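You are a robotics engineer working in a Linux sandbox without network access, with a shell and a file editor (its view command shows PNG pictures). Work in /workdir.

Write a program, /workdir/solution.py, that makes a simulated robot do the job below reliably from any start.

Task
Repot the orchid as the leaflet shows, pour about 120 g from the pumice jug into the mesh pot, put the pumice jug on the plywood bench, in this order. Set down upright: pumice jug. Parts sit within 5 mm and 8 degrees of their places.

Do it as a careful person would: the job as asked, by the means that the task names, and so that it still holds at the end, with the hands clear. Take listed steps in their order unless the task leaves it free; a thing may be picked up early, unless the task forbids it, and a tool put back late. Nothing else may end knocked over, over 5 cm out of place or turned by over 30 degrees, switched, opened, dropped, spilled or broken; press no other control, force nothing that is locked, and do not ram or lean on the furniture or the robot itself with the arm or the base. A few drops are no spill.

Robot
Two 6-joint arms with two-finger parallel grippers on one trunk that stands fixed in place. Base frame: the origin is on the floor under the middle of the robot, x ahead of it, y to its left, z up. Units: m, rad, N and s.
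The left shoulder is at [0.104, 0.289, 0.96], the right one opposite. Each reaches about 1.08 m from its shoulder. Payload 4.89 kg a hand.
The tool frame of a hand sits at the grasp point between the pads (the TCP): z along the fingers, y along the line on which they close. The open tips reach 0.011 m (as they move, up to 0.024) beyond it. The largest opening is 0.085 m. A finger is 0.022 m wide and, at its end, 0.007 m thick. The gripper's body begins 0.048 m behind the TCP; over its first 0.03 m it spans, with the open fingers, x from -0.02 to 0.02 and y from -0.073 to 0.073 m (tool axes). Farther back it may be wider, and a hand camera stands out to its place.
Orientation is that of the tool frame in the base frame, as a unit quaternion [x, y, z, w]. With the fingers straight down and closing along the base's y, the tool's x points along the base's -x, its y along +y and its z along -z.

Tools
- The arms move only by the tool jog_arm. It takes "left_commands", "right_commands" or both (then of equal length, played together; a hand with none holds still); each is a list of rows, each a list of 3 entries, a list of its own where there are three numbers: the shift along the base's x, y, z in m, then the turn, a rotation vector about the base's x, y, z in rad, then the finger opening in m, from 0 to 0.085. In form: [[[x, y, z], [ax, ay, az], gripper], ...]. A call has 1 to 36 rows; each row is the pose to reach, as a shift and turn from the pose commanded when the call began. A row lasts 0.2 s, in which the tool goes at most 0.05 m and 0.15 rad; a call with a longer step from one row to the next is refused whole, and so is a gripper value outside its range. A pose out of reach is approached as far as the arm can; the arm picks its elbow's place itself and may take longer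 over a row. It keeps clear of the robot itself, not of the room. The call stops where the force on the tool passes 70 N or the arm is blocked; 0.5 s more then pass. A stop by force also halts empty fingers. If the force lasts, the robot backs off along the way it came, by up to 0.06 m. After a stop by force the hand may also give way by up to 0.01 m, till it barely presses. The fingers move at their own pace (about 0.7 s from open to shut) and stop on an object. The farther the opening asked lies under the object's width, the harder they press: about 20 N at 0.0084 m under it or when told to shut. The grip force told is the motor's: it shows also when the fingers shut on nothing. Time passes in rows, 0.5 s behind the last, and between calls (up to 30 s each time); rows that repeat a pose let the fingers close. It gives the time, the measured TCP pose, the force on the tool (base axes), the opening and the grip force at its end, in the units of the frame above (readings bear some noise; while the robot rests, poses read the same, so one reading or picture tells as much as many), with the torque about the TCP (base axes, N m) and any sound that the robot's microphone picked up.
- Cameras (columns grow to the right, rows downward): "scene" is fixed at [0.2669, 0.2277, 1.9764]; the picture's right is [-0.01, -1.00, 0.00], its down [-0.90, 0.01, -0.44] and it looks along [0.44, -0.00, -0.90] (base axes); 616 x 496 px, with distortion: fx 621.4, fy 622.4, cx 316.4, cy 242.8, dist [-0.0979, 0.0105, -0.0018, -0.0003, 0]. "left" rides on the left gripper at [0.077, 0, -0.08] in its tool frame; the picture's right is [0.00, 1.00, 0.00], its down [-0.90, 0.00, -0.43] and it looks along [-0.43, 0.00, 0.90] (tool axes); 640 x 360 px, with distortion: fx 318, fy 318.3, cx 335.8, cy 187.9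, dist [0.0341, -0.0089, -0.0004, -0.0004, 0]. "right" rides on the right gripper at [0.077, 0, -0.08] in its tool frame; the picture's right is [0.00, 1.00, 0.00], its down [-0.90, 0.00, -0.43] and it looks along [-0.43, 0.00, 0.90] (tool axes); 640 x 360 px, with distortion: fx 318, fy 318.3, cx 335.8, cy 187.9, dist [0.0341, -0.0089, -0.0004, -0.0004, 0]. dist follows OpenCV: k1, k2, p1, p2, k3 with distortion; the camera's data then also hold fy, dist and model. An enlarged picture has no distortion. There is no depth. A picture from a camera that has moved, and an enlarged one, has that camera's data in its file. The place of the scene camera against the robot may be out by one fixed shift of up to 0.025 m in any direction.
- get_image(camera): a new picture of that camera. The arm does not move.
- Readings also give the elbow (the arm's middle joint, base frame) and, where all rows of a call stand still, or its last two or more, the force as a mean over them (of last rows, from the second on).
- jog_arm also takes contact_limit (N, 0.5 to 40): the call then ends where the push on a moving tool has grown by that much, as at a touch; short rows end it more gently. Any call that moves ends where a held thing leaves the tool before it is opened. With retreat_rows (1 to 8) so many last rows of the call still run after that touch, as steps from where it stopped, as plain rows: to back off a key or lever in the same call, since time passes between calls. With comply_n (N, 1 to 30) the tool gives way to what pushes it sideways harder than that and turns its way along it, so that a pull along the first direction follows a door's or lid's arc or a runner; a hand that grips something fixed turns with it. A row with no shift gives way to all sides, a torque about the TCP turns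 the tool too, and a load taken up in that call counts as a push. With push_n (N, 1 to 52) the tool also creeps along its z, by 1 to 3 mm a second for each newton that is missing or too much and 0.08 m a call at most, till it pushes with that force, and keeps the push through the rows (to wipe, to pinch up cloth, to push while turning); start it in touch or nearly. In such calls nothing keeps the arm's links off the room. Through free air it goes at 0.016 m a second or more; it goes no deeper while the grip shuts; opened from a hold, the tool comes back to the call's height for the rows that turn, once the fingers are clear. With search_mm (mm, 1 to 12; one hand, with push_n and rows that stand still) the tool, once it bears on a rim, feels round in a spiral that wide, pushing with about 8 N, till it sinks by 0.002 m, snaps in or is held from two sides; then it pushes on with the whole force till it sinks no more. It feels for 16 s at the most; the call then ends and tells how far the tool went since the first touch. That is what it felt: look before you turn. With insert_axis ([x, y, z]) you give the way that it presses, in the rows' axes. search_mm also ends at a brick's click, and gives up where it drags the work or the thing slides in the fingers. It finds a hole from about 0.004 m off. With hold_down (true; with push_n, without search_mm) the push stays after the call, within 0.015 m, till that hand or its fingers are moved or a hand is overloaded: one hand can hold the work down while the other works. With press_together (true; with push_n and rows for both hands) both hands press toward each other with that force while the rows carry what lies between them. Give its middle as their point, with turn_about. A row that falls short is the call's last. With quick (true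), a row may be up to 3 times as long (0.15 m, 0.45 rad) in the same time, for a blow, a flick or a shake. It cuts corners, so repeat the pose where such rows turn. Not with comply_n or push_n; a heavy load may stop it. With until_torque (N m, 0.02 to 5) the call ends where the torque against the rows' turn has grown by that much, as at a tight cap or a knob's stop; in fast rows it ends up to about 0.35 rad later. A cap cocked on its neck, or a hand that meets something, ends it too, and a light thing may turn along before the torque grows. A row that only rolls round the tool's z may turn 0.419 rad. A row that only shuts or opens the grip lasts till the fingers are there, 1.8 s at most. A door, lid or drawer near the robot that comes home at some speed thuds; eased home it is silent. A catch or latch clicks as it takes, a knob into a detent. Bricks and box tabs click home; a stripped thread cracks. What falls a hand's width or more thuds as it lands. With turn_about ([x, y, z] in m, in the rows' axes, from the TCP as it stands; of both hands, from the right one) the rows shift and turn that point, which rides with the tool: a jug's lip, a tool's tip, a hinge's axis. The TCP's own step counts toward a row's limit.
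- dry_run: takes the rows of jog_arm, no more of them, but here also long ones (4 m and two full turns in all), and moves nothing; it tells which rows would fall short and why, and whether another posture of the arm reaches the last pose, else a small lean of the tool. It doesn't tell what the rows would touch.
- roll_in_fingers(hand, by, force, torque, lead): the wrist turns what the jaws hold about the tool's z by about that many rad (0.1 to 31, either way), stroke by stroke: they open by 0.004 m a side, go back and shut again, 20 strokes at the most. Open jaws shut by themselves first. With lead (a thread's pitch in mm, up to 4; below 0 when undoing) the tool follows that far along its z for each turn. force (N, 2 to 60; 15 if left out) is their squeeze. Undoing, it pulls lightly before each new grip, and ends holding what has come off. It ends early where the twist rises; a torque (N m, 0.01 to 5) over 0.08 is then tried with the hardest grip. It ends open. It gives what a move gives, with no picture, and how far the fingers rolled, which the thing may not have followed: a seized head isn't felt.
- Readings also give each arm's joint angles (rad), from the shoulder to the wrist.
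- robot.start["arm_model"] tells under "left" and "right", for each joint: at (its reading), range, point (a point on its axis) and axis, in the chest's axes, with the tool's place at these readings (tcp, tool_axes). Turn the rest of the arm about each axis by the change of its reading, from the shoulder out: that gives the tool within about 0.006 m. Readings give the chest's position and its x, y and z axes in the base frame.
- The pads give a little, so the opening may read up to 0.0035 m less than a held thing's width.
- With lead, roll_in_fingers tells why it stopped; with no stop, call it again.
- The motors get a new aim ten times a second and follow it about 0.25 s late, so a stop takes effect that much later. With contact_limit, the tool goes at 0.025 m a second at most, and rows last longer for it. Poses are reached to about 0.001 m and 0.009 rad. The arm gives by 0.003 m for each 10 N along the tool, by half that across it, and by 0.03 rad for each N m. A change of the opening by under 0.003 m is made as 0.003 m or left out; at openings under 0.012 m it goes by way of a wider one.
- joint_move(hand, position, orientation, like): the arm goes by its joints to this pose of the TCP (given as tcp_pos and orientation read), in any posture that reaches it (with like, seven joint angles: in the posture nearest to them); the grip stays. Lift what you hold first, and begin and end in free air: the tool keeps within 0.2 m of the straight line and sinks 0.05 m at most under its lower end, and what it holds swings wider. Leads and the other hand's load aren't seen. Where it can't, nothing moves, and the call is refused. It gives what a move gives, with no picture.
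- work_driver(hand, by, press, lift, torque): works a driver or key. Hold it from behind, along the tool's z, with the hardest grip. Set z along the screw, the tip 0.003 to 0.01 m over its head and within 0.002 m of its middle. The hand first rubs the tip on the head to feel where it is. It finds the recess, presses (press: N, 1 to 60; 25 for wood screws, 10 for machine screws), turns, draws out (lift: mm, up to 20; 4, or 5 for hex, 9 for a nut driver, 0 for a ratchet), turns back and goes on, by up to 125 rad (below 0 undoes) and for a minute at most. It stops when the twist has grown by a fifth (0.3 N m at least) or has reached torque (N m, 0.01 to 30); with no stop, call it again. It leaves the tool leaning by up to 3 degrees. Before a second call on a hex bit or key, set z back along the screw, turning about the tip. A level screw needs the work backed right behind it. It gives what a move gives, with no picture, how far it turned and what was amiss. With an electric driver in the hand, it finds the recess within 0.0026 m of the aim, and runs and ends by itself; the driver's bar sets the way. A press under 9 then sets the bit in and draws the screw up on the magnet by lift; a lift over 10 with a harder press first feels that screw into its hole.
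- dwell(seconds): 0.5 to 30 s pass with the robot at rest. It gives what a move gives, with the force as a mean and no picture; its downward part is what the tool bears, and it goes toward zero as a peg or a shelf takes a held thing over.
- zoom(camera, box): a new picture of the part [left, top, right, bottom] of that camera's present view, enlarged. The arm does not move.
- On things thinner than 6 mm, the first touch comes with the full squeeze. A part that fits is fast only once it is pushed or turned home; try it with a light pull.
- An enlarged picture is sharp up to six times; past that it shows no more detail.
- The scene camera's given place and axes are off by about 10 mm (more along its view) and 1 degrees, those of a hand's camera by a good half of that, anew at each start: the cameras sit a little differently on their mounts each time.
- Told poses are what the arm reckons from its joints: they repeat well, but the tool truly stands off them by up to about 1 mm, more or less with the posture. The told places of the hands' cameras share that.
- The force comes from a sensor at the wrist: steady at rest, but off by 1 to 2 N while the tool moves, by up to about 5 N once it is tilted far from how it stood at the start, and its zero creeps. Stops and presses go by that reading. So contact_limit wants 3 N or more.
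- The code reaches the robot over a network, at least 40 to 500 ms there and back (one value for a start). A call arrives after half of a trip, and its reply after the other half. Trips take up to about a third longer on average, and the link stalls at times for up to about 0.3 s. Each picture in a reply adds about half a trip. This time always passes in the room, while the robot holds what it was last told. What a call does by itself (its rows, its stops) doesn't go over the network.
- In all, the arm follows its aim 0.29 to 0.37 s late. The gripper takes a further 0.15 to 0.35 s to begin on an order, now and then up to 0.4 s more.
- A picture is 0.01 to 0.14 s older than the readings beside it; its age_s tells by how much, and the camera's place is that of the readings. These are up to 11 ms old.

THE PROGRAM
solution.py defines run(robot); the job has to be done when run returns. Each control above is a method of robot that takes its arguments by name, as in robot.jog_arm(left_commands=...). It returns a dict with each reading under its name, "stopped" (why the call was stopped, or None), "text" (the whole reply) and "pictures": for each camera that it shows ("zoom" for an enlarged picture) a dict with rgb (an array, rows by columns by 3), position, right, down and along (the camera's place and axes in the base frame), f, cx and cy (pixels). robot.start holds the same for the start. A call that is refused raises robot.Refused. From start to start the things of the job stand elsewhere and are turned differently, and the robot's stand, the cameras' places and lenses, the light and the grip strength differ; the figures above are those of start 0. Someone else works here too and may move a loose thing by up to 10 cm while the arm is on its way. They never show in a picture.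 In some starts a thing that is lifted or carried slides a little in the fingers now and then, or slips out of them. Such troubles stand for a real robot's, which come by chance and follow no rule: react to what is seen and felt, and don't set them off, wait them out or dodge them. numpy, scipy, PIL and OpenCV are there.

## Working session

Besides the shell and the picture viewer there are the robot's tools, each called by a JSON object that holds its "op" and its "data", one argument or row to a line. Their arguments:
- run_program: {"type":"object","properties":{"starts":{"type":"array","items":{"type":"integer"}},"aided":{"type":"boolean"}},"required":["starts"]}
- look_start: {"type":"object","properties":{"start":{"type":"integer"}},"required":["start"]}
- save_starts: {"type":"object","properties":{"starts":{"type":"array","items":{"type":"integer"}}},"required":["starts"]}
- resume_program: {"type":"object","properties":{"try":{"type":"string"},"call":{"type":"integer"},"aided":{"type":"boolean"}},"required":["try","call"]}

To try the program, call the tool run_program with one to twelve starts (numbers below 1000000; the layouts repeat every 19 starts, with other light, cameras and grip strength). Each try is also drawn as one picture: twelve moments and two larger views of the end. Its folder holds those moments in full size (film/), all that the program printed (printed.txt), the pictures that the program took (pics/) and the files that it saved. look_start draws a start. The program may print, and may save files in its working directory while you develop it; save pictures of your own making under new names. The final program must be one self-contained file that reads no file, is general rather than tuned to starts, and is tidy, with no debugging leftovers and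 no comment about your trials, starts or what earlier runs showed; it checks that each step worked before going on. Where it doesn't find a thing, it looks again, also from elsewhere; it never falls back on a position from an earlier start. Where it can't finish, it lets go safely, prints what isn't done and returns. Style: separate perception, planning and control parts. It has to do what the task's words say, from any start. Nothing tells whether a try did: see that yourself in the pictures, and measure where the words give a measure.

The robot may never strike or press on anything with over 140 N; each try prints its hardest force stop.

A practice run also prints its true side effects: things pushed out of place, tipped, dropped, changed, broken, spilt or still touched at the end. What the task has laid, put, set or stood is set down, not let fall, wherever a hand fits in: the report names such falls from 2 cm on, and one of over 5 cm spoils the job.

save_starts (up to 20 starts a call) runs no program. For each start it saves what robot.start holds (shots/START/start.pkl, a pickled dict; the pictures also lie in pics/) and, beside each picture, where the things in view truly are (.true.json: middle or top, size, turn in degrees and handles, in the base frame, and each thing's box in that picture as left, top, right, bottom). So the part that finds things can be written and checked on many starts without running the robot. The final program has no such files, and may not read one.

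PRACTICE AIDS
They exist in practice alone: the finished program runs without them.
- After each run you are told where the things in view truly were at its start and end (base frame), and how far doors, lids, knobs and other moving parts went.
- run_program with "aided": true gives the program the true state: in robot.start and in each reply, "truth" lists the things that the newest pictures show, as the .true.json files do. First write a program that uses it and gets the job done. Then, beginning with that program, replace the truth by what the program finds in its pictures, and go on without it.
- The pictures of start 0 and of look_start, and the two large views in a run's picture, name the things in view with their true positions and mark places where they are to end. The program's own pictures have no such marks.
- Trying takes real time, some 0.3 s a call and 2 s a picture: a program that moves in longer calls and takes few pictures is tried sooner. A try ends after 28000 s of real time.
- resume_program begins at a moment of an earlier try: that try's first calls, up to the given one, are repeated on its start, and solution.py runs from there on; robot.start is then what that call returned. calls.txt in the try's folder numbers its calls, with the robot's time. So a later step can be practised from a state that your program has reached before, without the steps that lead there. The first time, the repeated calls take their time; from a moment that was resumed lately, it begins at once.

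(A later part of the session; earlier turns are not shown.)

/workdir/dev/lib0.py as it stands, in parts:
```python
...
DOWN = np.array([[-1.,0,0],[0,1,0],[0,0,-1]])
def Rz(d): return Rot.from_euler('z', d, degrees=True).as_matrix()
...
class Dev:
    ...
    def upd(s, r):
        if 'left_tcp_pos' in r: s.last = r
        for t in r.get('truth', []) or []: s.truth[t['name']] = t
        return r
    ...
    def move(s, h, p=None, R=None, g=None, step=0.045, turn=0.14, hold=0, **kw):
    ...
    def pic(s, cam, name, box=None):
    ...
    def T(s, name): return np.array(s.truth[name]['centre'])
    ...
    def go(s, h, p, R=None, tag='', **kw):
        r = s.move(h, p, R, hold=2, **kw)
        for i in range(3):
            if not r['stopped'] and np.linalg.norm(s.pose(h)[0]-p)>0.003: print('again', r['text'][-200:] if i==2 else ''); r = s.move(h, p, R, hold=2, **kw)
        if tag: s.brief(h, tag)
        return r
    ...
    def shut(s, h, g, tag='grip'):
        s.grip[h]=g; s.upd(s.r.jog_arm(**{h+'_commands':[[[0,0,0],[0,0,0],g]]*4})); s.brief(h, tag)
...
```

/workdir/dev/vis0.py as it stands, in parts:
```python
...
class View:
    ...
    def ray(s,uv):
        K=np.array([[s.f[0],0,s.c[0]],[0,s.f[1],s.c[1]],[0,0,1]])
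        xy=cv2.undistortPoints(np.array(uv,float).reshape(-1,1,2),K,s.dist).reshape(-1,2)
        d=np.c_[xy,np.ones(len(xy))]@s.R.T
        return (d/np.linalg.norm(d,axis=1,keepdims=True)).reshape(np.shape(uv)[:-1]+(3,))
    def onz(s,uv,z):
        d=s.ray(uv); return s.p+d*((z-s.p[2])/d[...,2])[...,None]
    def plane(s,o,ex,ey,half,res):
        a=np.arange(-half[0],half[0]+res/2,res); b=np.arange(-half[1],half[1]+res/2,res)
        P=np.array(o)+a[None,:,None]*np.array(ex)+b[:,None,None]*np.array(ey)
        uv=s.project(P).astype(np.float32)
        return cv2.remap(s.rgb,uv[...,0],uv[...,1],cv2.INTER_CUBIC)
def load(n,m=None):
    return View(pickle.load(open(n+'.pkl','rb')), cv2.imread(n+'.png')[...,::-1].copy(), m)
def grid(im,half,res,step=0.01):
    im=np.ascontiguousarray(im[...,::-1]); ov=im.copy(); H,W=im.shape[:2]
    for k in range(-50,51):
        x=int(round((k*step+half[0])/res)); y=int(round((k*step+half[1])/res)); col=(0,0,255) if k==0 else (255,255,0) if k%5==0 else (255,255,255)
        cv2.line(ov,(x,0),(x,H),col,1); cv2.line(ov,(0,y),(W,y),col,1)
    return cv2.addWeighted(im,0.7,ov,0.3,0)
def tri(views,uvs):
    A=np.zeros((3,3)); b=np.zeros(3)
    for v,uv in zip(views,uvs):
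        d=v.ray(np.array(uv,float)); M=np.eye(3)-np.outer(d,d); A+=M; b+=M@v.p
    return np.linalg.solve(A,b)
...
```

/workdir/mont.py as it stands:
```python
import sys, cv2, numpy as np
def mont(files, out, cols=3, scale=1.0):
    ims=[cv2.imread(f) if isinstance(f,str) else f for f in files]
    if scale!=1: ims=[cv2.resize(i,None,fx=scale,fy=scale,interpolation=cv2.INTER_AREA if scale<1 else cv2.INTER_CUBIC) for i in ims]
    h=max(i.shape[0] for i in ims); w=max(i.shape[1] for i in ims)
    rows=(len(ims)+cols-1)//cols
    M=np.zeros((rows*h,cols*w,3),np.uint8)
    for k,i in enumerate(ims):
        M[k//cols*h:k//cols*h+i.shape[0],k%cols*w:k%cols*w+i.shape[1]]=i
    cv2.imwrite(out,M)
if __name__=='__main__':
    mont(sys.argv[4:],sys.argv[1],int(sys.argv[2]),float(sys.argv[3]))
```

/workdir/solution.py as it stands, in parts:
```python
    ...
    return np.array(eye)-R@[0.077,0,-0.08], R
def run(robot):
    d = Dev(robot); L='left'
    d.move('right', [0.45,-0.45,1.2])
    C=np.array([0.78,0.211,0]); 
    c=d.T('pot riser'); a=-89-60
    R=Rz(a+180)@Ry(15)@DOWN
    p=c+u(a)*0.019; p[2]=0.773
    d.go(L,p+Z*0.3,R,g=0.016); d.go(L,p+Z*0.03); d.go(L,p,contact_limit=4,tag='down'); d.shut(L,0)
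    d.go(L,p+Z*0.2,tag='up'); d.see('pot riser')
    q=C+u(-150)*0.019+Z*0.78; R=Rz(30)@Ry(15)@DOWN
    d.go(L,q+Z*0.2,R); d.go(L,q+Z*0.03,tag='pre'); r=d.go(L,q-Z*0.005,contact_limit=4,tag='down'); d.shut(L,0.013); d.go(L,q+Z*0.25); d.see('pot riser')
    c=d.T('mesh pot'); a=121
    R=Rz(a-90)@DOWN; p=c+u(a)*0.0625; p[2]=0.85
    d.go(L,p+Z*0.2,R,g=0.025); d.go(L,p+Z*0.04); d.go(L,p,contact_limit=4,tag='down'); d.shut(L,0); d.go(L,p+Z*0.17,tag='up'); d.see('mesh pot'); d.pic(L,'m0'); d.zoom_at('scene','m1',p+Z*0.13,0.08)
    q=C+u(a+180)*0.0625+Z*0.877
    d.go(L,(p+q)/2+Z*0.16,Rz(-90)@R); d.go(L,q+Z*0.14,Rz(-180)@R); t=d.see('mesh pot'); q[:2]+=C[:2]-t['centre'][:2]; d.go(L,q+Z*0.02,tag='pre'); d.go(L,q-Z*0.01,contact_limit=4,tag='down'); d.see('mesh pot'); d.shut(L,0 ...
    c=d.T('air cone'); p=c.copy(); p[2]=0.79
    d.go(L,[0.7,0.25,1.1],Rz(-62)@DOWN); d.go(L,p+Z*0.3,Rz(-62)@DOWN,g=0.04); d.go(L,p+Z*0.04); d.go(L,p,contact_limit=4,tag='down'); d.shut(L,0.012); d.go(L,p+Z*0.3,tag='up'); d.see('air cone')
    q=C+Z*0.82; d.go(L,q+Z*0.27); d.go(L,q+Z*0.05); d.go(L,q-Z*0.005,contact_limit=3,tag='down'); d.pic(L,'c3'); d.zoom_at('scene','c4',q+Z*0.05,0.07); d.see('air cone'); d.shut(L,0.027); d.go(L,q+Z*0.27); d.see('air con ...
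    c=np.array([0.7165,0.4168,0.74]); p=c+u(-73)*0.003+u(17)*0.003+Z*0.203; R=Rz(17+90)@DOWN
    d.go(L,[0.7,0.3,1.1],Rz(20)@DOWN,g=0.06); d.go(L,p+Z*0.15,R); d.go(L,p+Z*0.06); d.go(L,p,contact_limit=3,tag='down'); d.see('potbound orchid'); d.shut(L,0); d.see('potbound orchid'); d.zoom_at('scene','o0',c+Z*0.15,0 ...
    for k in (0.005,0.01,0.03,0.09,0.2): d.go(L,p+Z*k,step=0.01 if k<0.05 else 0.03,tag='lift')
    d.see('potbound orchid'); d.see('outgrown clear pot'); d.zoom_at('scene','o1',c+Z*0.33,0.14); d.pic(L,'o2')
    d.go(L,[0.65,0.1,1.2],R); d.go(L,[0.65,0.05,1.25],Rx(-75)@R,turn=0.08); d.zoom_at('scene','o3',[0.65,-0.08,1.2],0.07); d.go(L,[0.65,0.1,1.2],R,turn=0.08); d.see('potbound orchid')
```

{"op": "run_program", "data": {
  "starts": [10],
  "aided": true
}}

```text
start 10: the program ran to its end; ended at 115 s after 70 calls; force stops 0; side effects: rp orchid is still touched; picture: runs/007_start10/film.png
truly, at the start (base frame, m): pot riser middle [0.616, 0.078, 0.75], turned -89.0 degrees; mesh pot middle [0.823, 0.034, 0.793], turned 90.0 degrees; air cone middle [0.548, 0.402, 0.764], turned -74.0 degrees; potbound orchid middle [0.716, 0.42, 0.869], turned -73.0 degrees; green cane middle [0.638, 0.398, 0.846], turned -90.0 degrees; water level gauge middle [0.635, 0.351, 0.791], turned -90.0 degrees; yellow name tag middle [0.636, 0.301, 0.791], turned -90.0 degrees; pumice jug middle [0.627, -0.059, 0.803], turned 73.0 degrees; plywood bench top [0.86, -0.129, 0.74], turned -90.0 degrees
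truly, at the end (base frame, m): mesh pot middle [0.783, 0.207, 0.821], turned -92.0 degrees; potbound orchid middle [0.658, 0.105, 1.127], turned -78.0 degrees; green cane middle [0.638, 0.398, 0.846], turned -90.0 degrees; water level gauge middle [0.635, 0.351, 0.791], turned -90.0 degrees; yellow name tag middle [0.636, 0.301, 0.791], turned -90.0 degrees; pumice jug middle [0.627, -0.059, 0.803], turned 73.0 degrees; plywood bench top [0.86, -0.129, 0.74], turned -90.0 degrees; glazed cover pot middle [0.78, 0.211, 0.798], turned -90.0 degrees
02] F [-0.71, -0.16, -1.25] T [-0.03, -0.04, -0.01] w 0.0048 40.9 []
   TRUTH mesh pot [0.817, 0.042, 0.955] 88.0 9 [0.89, 1.02]
   TRUTH mesh pot [0.786, 0.202, 0.951] -92.0 9 [0.886, 1.016]
pre 45.8 [0.8061, 0.1661, 0.8974] F [0.25, -0.25, -1.19] T [0.05, -0.03, 0.0] w 0.0048 41.3 []
STOP stopped in row 1 (left hand): the force on the tool changed by as much as w
down 47.2 [0.806, 0.1662, 0.8903] F [-0.4, -0.1, -0.6] T [0.04, 0.01, 0.01] w 0.0048 41.2 []
   TRUTH mesh pot [0.78, 0.212, 0.826] -92.0 8 [0.762, 0.89]
grip 49.3 [0.8061, 0.1661, 0.8904] F [-0.12, -0.17, -1.0] T [-0.02, 0.0, -0.01] w 0.02 0.6 []
   TRUTH mesh pot [0.783, 0.207, 0.821] -92.0 0 [0.768, 0.873]
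down 62.1 [0.5478, 0.4019, 0.7899] F [-0.47, -0.6, -0.39] T [0.09, -0.05, 0.01] w 0.04 0.1 []
grip 64.2 [0.5478, 0.4019, 0.79] F [-0.55, -0.43, -0.15] T [0.03, -0.11, 0.0] w 0.022 38.9 []
up 66.7 [0.5484, 0.4023, 1.0902] F [-1.33, -0.26, -0.38] T [0.02, -0.07, 0.0] w 0.022 38.9 []
   TRUTH air cone [0.549, 0.402, 1.064] -74.0 0 [1.04, 1.088]
STOP stopped in row 3 (left hand): the force on the tool changed by as much as w
down 74.5 [0.783, 0.2073, 0.822] F [-1.1, -0.7, 1.6] T [0.06, -0.12, 0.01] w 0.022 38.6 []
   TRUTH air cone [0.783, 0.207, 0.796] -74.0 0 [0.772, 0.82]
grip 77.4 [0.783, 0.2073, 0.822] F [-0.72, -0.36, 0.29] T [0.08, -0.12, 0.01] w 0.0276 0.1 []
   TRUTH air cone [0.783, 0.207, 0.796] -74.0 0 [0.772, 0.82]
   TRUTH mesh pot [0.783, 0.207, 0.821] -92.0 0 [0.768, 0.873]
down 91.8 [0.7202, 0.4148, 0.9426] F [-1.04, -0.45, -0.55] T [0.04, -0.12, 0.01] w 0.0603 0.0 []
   TRUTH potbound orchid [0.716, 0.42, 0.869] -73.0 0 [0.744, 0.994]
grip 94.1 [0.72, 0.4148, 0.9435] F [-1.38, -0.53, 1.32] T [0.08, 0.06, -0.01] w 0.026 43.6 []
   TRUTH potbound orchid [0.724, 0.42, 0.871] -77.0 4 [0.742, 0.999]
lift 95.8 [0.7201, 0.4147, 0.9471] F [-0.23, -0.07, -1.64] T [0.06, 0.08, 0.0] w 0.0256 43.3 []
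lift 97.1 [0.72, 0.4149, 0.9529] F [0.09, -0.15, -1.73] T [0.03, 0.04, -0.02] w 0.0256 43.8 []
lift 98.8 [0.7203, 0.4151, 0.9733] F [0.2, -0.41, -1.65] T [0.06, 0.06, -0.01] w 0.0256 44.0 []
lift 100.3 [0.7201, 0.4152, 1.0331] F [-0.81, -0.35, -1.53] T [0.04, -0.02, -0.01] w 0.0256 43.9 []
lift 102.2 [0.7204, 0.4145, 1.1426] F [-0.74, -0.02, -1.28] T [-0.03, -0.07, 0.0] w 0.0256 43.6 []
   TRUTH potbound orchid [0.727, 0.42, 1.07] -78.0 6 [0.94, 1.199]
   TRUTH outgrown clear pot [0.738, 0.416, 0.776] -74.0 0 [0.74, 0.812]
   TRUTH potbound orchid [0.658, 0.105, 1.127] -78.0 8 [0.996, 1.258]
```

```bash
cd /workdir; d=runs/007_start10; head -20 $d/printed.txt | cut -c1-160; python3 mont.py /tmp/a.png 4 0.8 $d/{m1,c4,o0,o1,o3,m0,c3,o2}.png
```

```text
down 9.7 [0.6, 0.0683, 0.7732] F [-1.09, -0.19, -0.44] T [-0.02, -0.17, 0.02] w 0.016 0.0 []
grip 11.6 [0.6, 0.0683, 0.7731] F [-1.22, -0.2, -0.36] T [0.01, -0.14, 0.02] w 0.0028 38.5 []
up 13.7 [0.5994, 0.068, 0.9732] F [-1.05, -0.12, -0.3] T [0.01, -0.12, 0.01] w 0.0028 38.2 []
   TRUTH pot riser [0.615, 0.077, 0.95] -89.0 0 [0.94, 0.96]
pre 17.9 [0.7637, 0.2013, 0.8101] F [-0.32, -0.17, -1.27] T [0.03, -0.02, -0.01] w 0.0028 38.7 []
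STOP stopped in row 2 (left hand): the force on the tool changed by as much as w
down 20.1 [0.7637, 0.2017, 0.7812] F [-0.9, -0.1, 0.7] T [0.01, -0.08, 0.01] w 0.0028 39.2 []
grip 22.1 [0.7637, 0.2017, 0.7813] F [-0.7, -0.25, 0.1] T [0.05, -0.08, 0.01] w 0.0127 0.1 []
   TRUTH pot riser [0.78, 0.211, 0.758] -90.0 0 [0.748, 0.768]
down 30.9 [0.791, 0.0879, 0.8496] F [-1.07, -0.19, 0.28] T [0.08, -0.17, 0.01] w 0.0248 0.1 []
grip 33.0 [0.7927, 0.0868, 0.8537] F [-0.7, -0.69, 3.2] T [-0.6, -0.4, -0.03] w 0.0064 42.2 []
again 
up 36.3 [0.791, 0.0876, 1.02] F [-0.71, -0.16, -1.25] T [-0.03, -0.04, -0.01] w 0.0048 40.9 []
   TRUTH mesh pot [0.817, 0.042, 0.955] 88.0 9 [0.89, 1.02]
   TRUTH mesh pot [0.786, 0.202, 0.951] -92.0 9 [0.886, 1.016]
pre 45.8 [0.8061, 0.1661, 0.8974] F [0.25, -0.25, -1.19] T [0.05, -0.03, 0.0] w 0.0048 41.3 []
STOP stopped in row 1 (left hand): the force on the tool changed by as much as w
down 47.2 [0.806, 0.1662, 0.8903] F [-0.4, -0.1, -0.6] T [0.04, 0.01, 0.01] w 0.0048 41.2 []
   TRUTH mesh pot [0.78, 0.212, 0.826] -92.0 8 [0.762, 0.89]
grip 49.3 [0.8061, 0.1661, 0.8904] F [-0.12, -0.17, -1.0] T [-0.02, 0.0, -0.01] w 0.02 0.6 []
```

View /tmp/a.png

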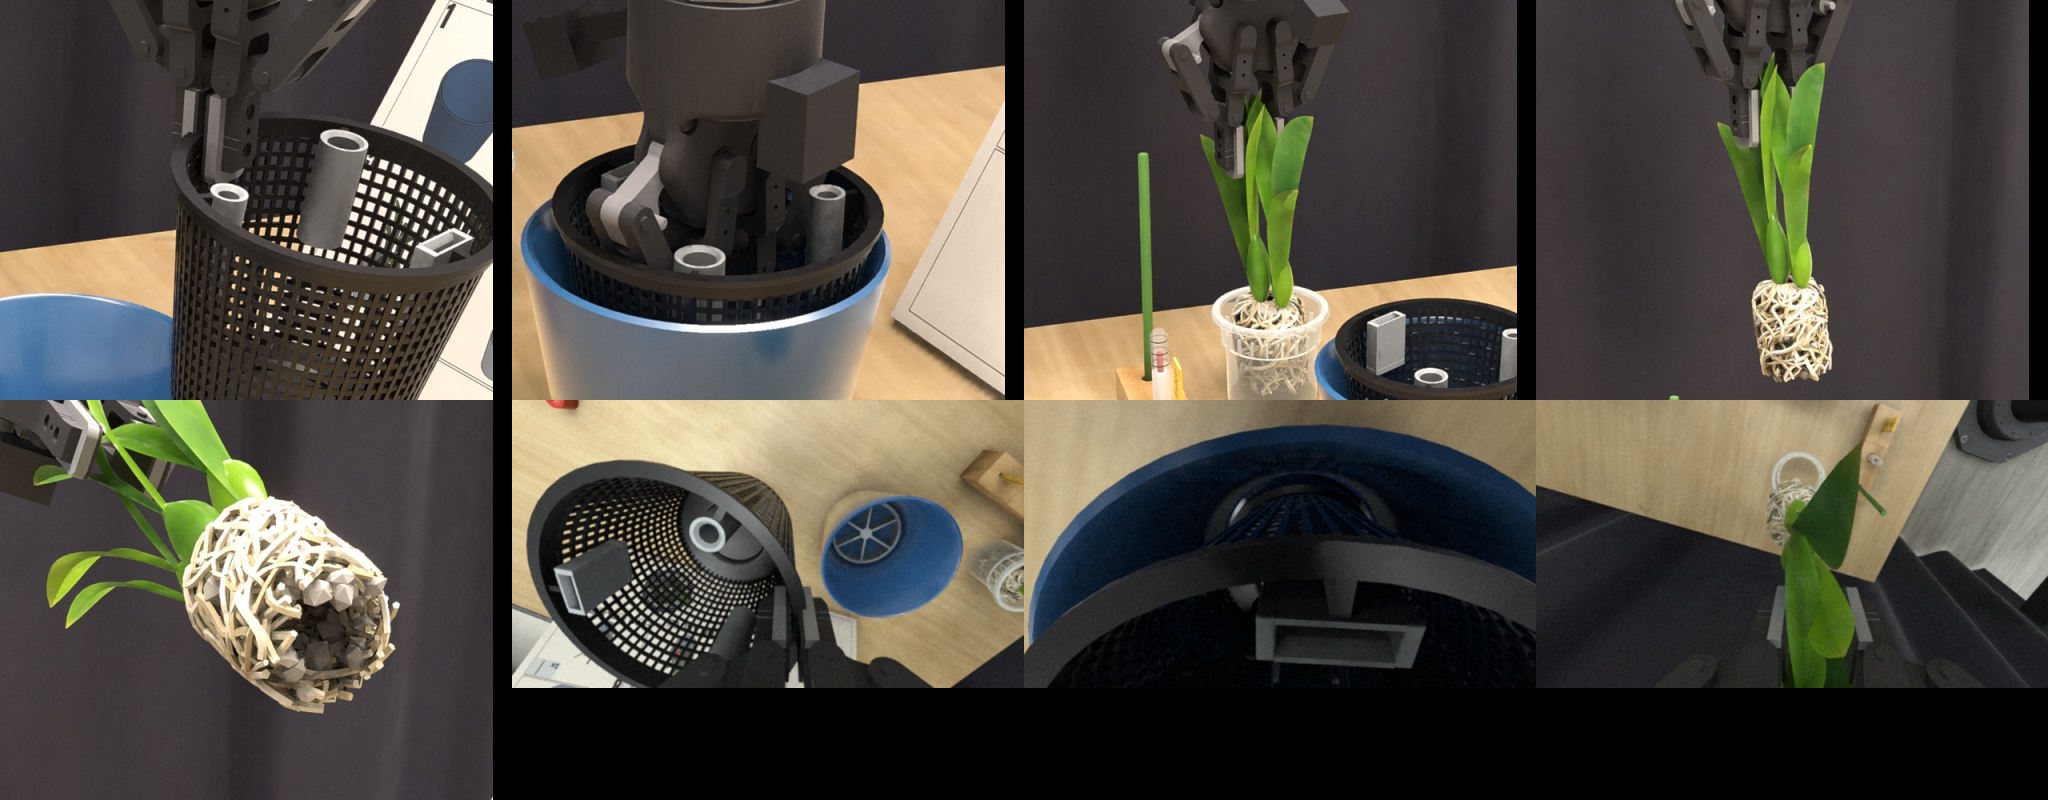

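```bash
cd /workdir; cat > dev/meas.py <<'EOF'
import sys; sys.path[:0]=['/workdir/dev','/workdir']
from vis0 import *
from mont import mont
m=np.load('/tmp/m10b.npy'); Z=np.array([0,0,1.])
u=lambda a: np.array([np.cos(np.radians(a)),np.sin(np.radians(a)),0])
ims=[]
v=load('runs/003_start10/jug_z',m); ims.append(grid(v.plane([0.6225,-0.077,0.865],u(73),-u(163),(.09,.09),.0003),(.09,.09),.0003))
v=load('runs/004_start10/side_jug',m); ims.append(grid(v.plane([0.6215,-0.077,0.80],u(73),-Z,(.09,.09),.0003),(.09,.09),.0003))
v=load('runs/004_start10/side_gauge',m); ims.append(grid(v.plane([0.635,0.351,0.80],u(-90),-Z,(.09,.09),.0003),(.09,.09),.0003))
v=load('runs/003_start10/holder_z',m); ims.append(grid(v.plane([0.635,0.351,0.77],u(-90),-u(0),(.09,.09),.0003),(.09,.09),.0003))
v=load('runs/004_start10/side_mesh',m); ims.append(grid(v.plane([0.823,0.035,0.79],u(-90+8),-Z,(.09,.09),.0003),(.09,.09),.0003))
v=load('runs/006_start10/o0',m); ims.append(grid(v.plane([0.7165,0.4168,0.812],u(-73),-u(17),(.09,.09),.0003),(.09,.09),.0003))
mont(ims,'/tmp/a.png',3)
v=load('runs/004_start10/leaf',m); print('leaflet bottom', v.onz(np.array([[166,83],[483,27.]]),0.74))
print('ray', v.p, v.ray(np.array([[178,305],[523,292.]])))
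v2=load('runs/004_start10/side2',m); print(v2.p, v2.ray(np.array([[306,276],[500,288.]])))
print(tri([v,v2],[[178,305],[306,276]]))
v=load('runs/004_start10/cal0',m); a=grid(v.plane([0.8,0.1,0.74],u(-90),-u(0),(.7,.4),.001),(.7,.4),.001,0.1)
cv2.imwrite('/tmp/b.png',a)
EOF
python3 dev/meas.py
```

```text
leaflet bottom [[ 1.0037 -0.1012  0.74  ]
 [ 0.919   0.316   0.74  ]]
ray [0.7448 0.1452 1.1402] [[ 0.8592 -0.4171 -0.2963]
 [ 0.8087  0.4846 -0.3334]]
[ 0.3687 -0.0046  0.902 ] [[ 0.9895 -0.0929  0.1105]
 [ 0.892   0.4361  0.1189]]
[ 1.192  -0.0771  0.9897]
```

View /tmp/a.png

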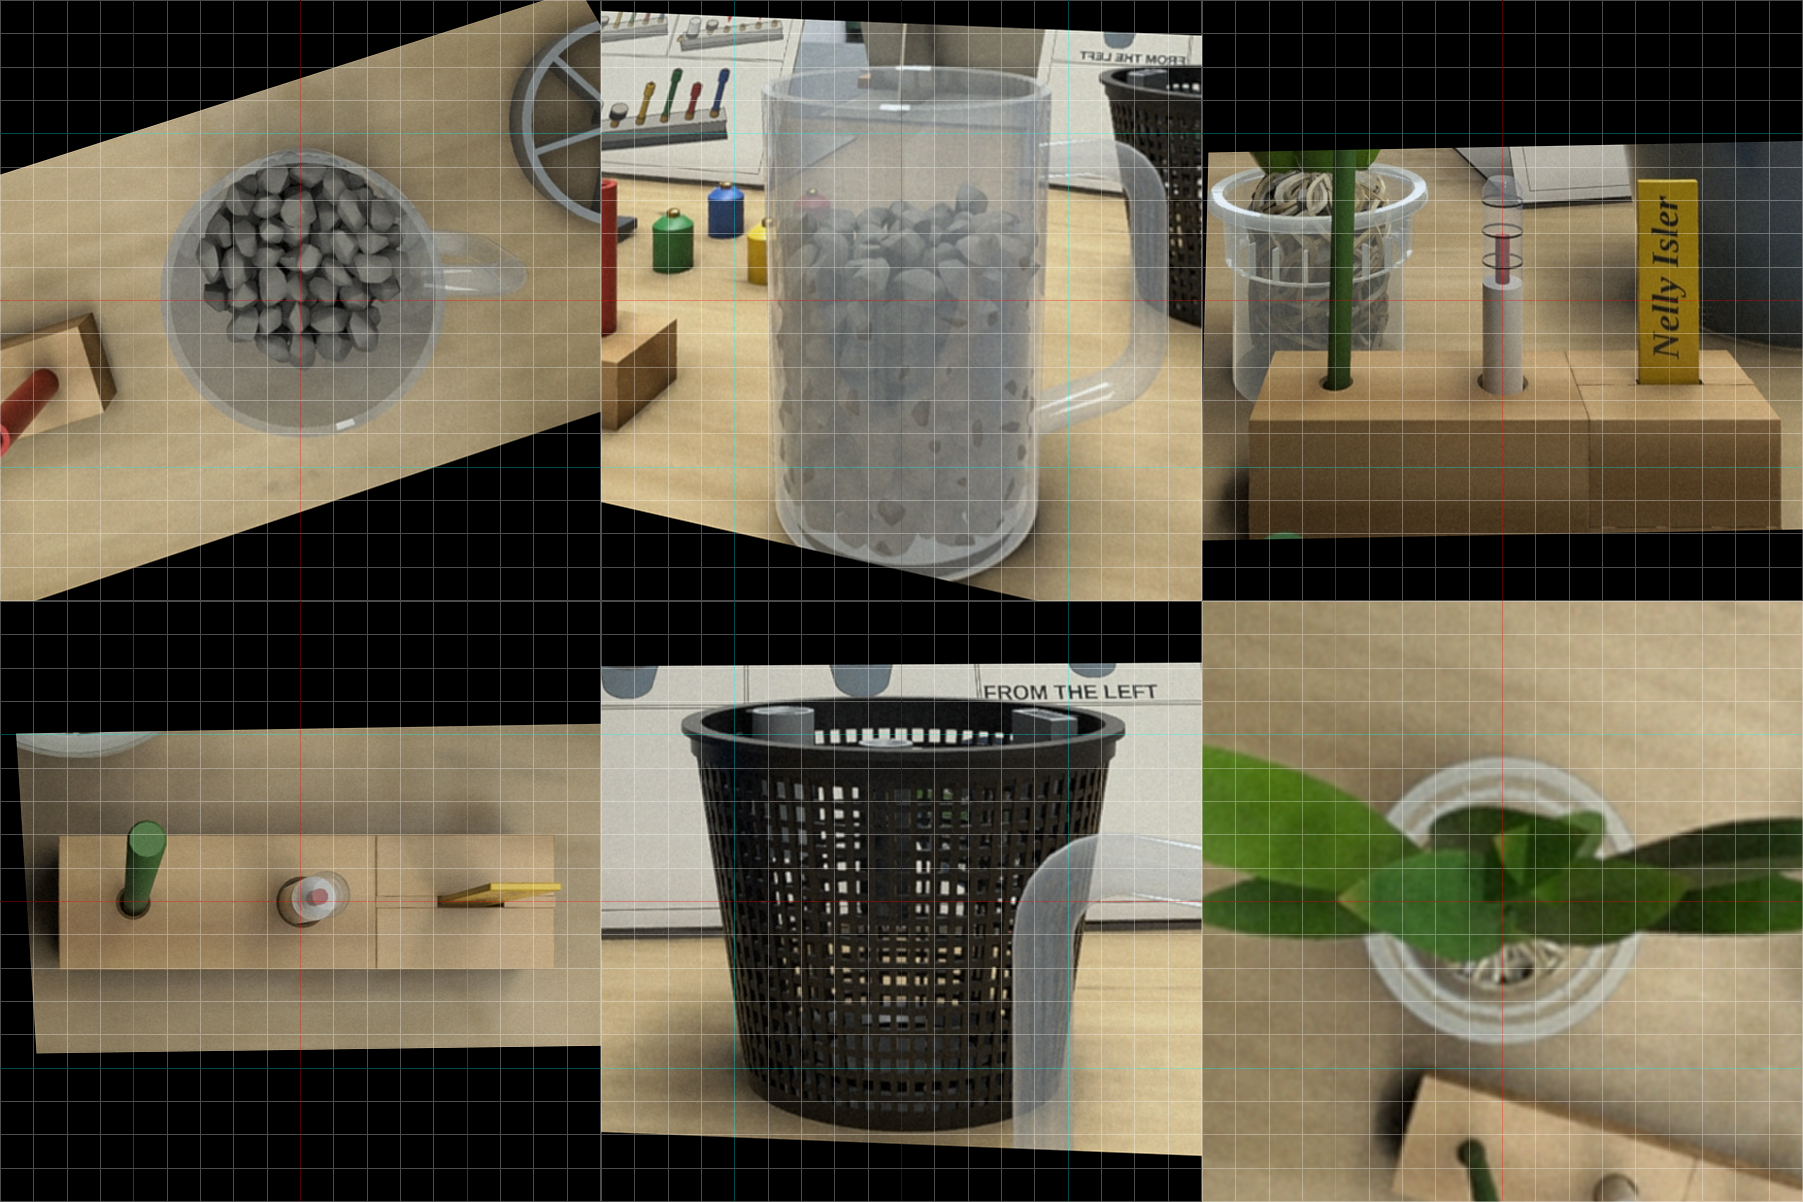

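{"op": "look_start", "data": {
  "start": 9
}}

```text
time: 0.0
left_tcp_pos: [0.6127, 0.4324, 1.1636]
left_orientation: [0.001, 1.0, 0.0, 0.001]
left_wrist_force: [0.0, 0.0, 0.0]
left_wrist_torque: [0.0, 0.0, 0.0]
left_grip_width: 0.0853
left_finger_force: 0.0
left_joint angles: [-0.267, 0.105, 0.0, 1.407, 1.515, 1.571, -0.269]
left_elbow: [0.105, 0.4249, 1.383]
right_tcp_pos: [0.5343, -0.1693, 1.1538]
right_orientation: [0.0, 1.0, 0.0, 0.0]
right_wrist_force: [0.0, 0.0, 0.0]
right_wrist_torque: [0.0, 0.0, 0.0]
right_grip_width: 0.0853
right_finger_force: 0.1
right_joint angles: [0.234, 0.065, 0.0, 1.477, 1.541, 1.571, 0.234]
right_elbow: [0.0852, -0.4071, 1.384]
chest position: [-0.0001, -0.0, 0.9599]
chest axes: [[1.0, 0.0, 0.0], [0.0, 1.0, 0.0], [0.0, 0.0, 1.0]]
pictures: runs/008_start9/pics/000_scene.png, runs/008_start9/pics/000_right.png, runs/008_start9/pics/000_left.png
```

View /workdir/runs/008_start9/pics/000_scene.png

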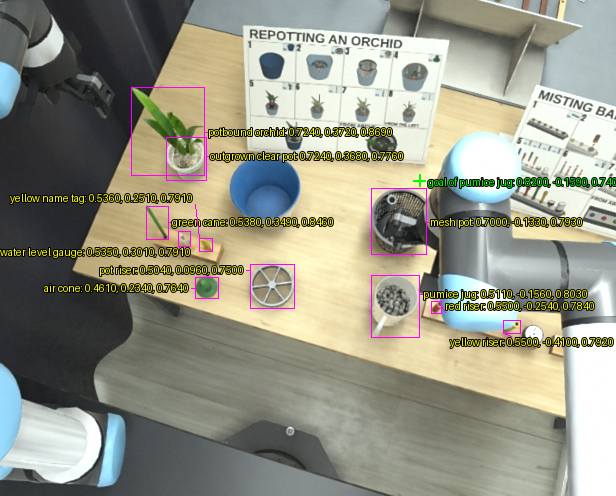

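View /tmp/b.png

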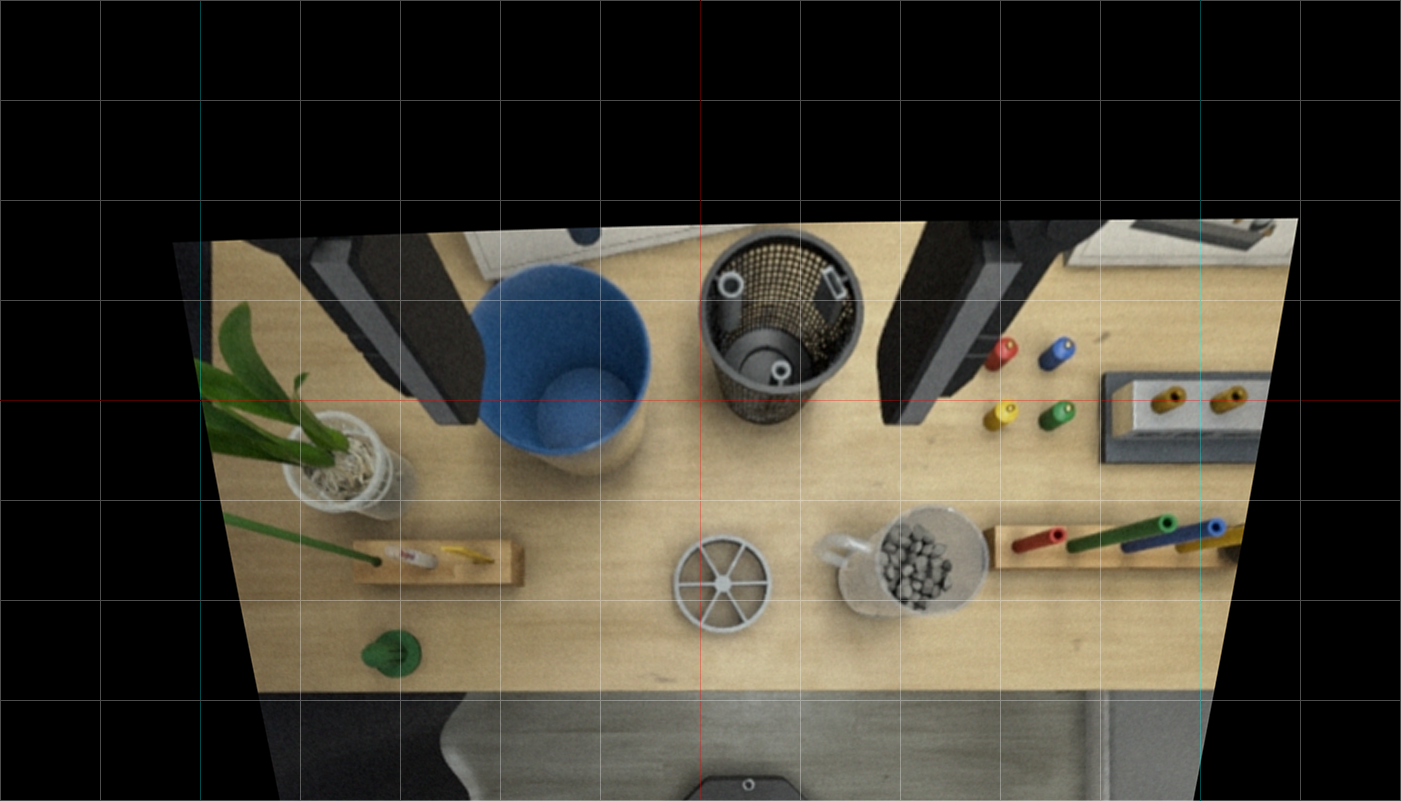

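```bash
cd /workdir; python3 - <<'EOF'
import pickle
K={s:pickle.load(open(f'shots/{s}/start.pkl','rb'))['left_tcp_pos'][0] for s in range(19)}
par={2:(-0.012,.197),3:(-0.005,.197),5:(0.003,.197),7:(0.011,.197),8:(0.02,.197),9:(-0.005,.21),11:(0.003,.21),16:(0.011,.21)}
open('dev/e6.py','w').write('PAR='+repr({K[s]:p for s,p in par.items()})+'''
def run(robot):
    d = Dev(robot); L='left'
    k=min(PAR,key=lambda x:abs(x-robot.start['left_tcp_pos'][0])); dx,dz=PAR[k]
    d.move('right', [0.45,-0.45,1.2])
    t=d.truth['potbound orchid']; a=t['yaw']; c=d.T('potbound orchid')+u(a)*0.0043; c[2]=0.74
    p=c+u(a)*dx+u(a+90)*0.002+Z*dz; R=Rz(a)@DOWN
    d.go(L,p+Z*0.15,R,g=0.06); d.go(L,p+Z*0.06); d.go(L,p,contact_limit=3); 
    def rep(tag,h):
        r=d.upd(robot.get_image(camera='left')); n=d.truth['potbound orchid']; e=np.array(n['centre'])-t['centre']-Z*h
        print('RES',dx,dz,tag,'ex %.1f ey %.1f ez %.1f'%(e@u(a)*1000,e@u(a+90)*1000,e[2]*1000),'yaw',n['yaw']-a,'tilt',n['tilt'],'w',d.last['left_grip_width'])
    rep('before',0); d.shut(L,0); d.go(L,p+Z*0.12); rep('up',0.12); d.pic(L,'h'); d.go(L,p+Z*0.12-u(90)*0.1); d.go(L,p+Z*0.12); rep('moved',0.12)
''')
EOF
cat dev/lib0.py dev/e6.py > solution.py
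```

```text
(no output)
```

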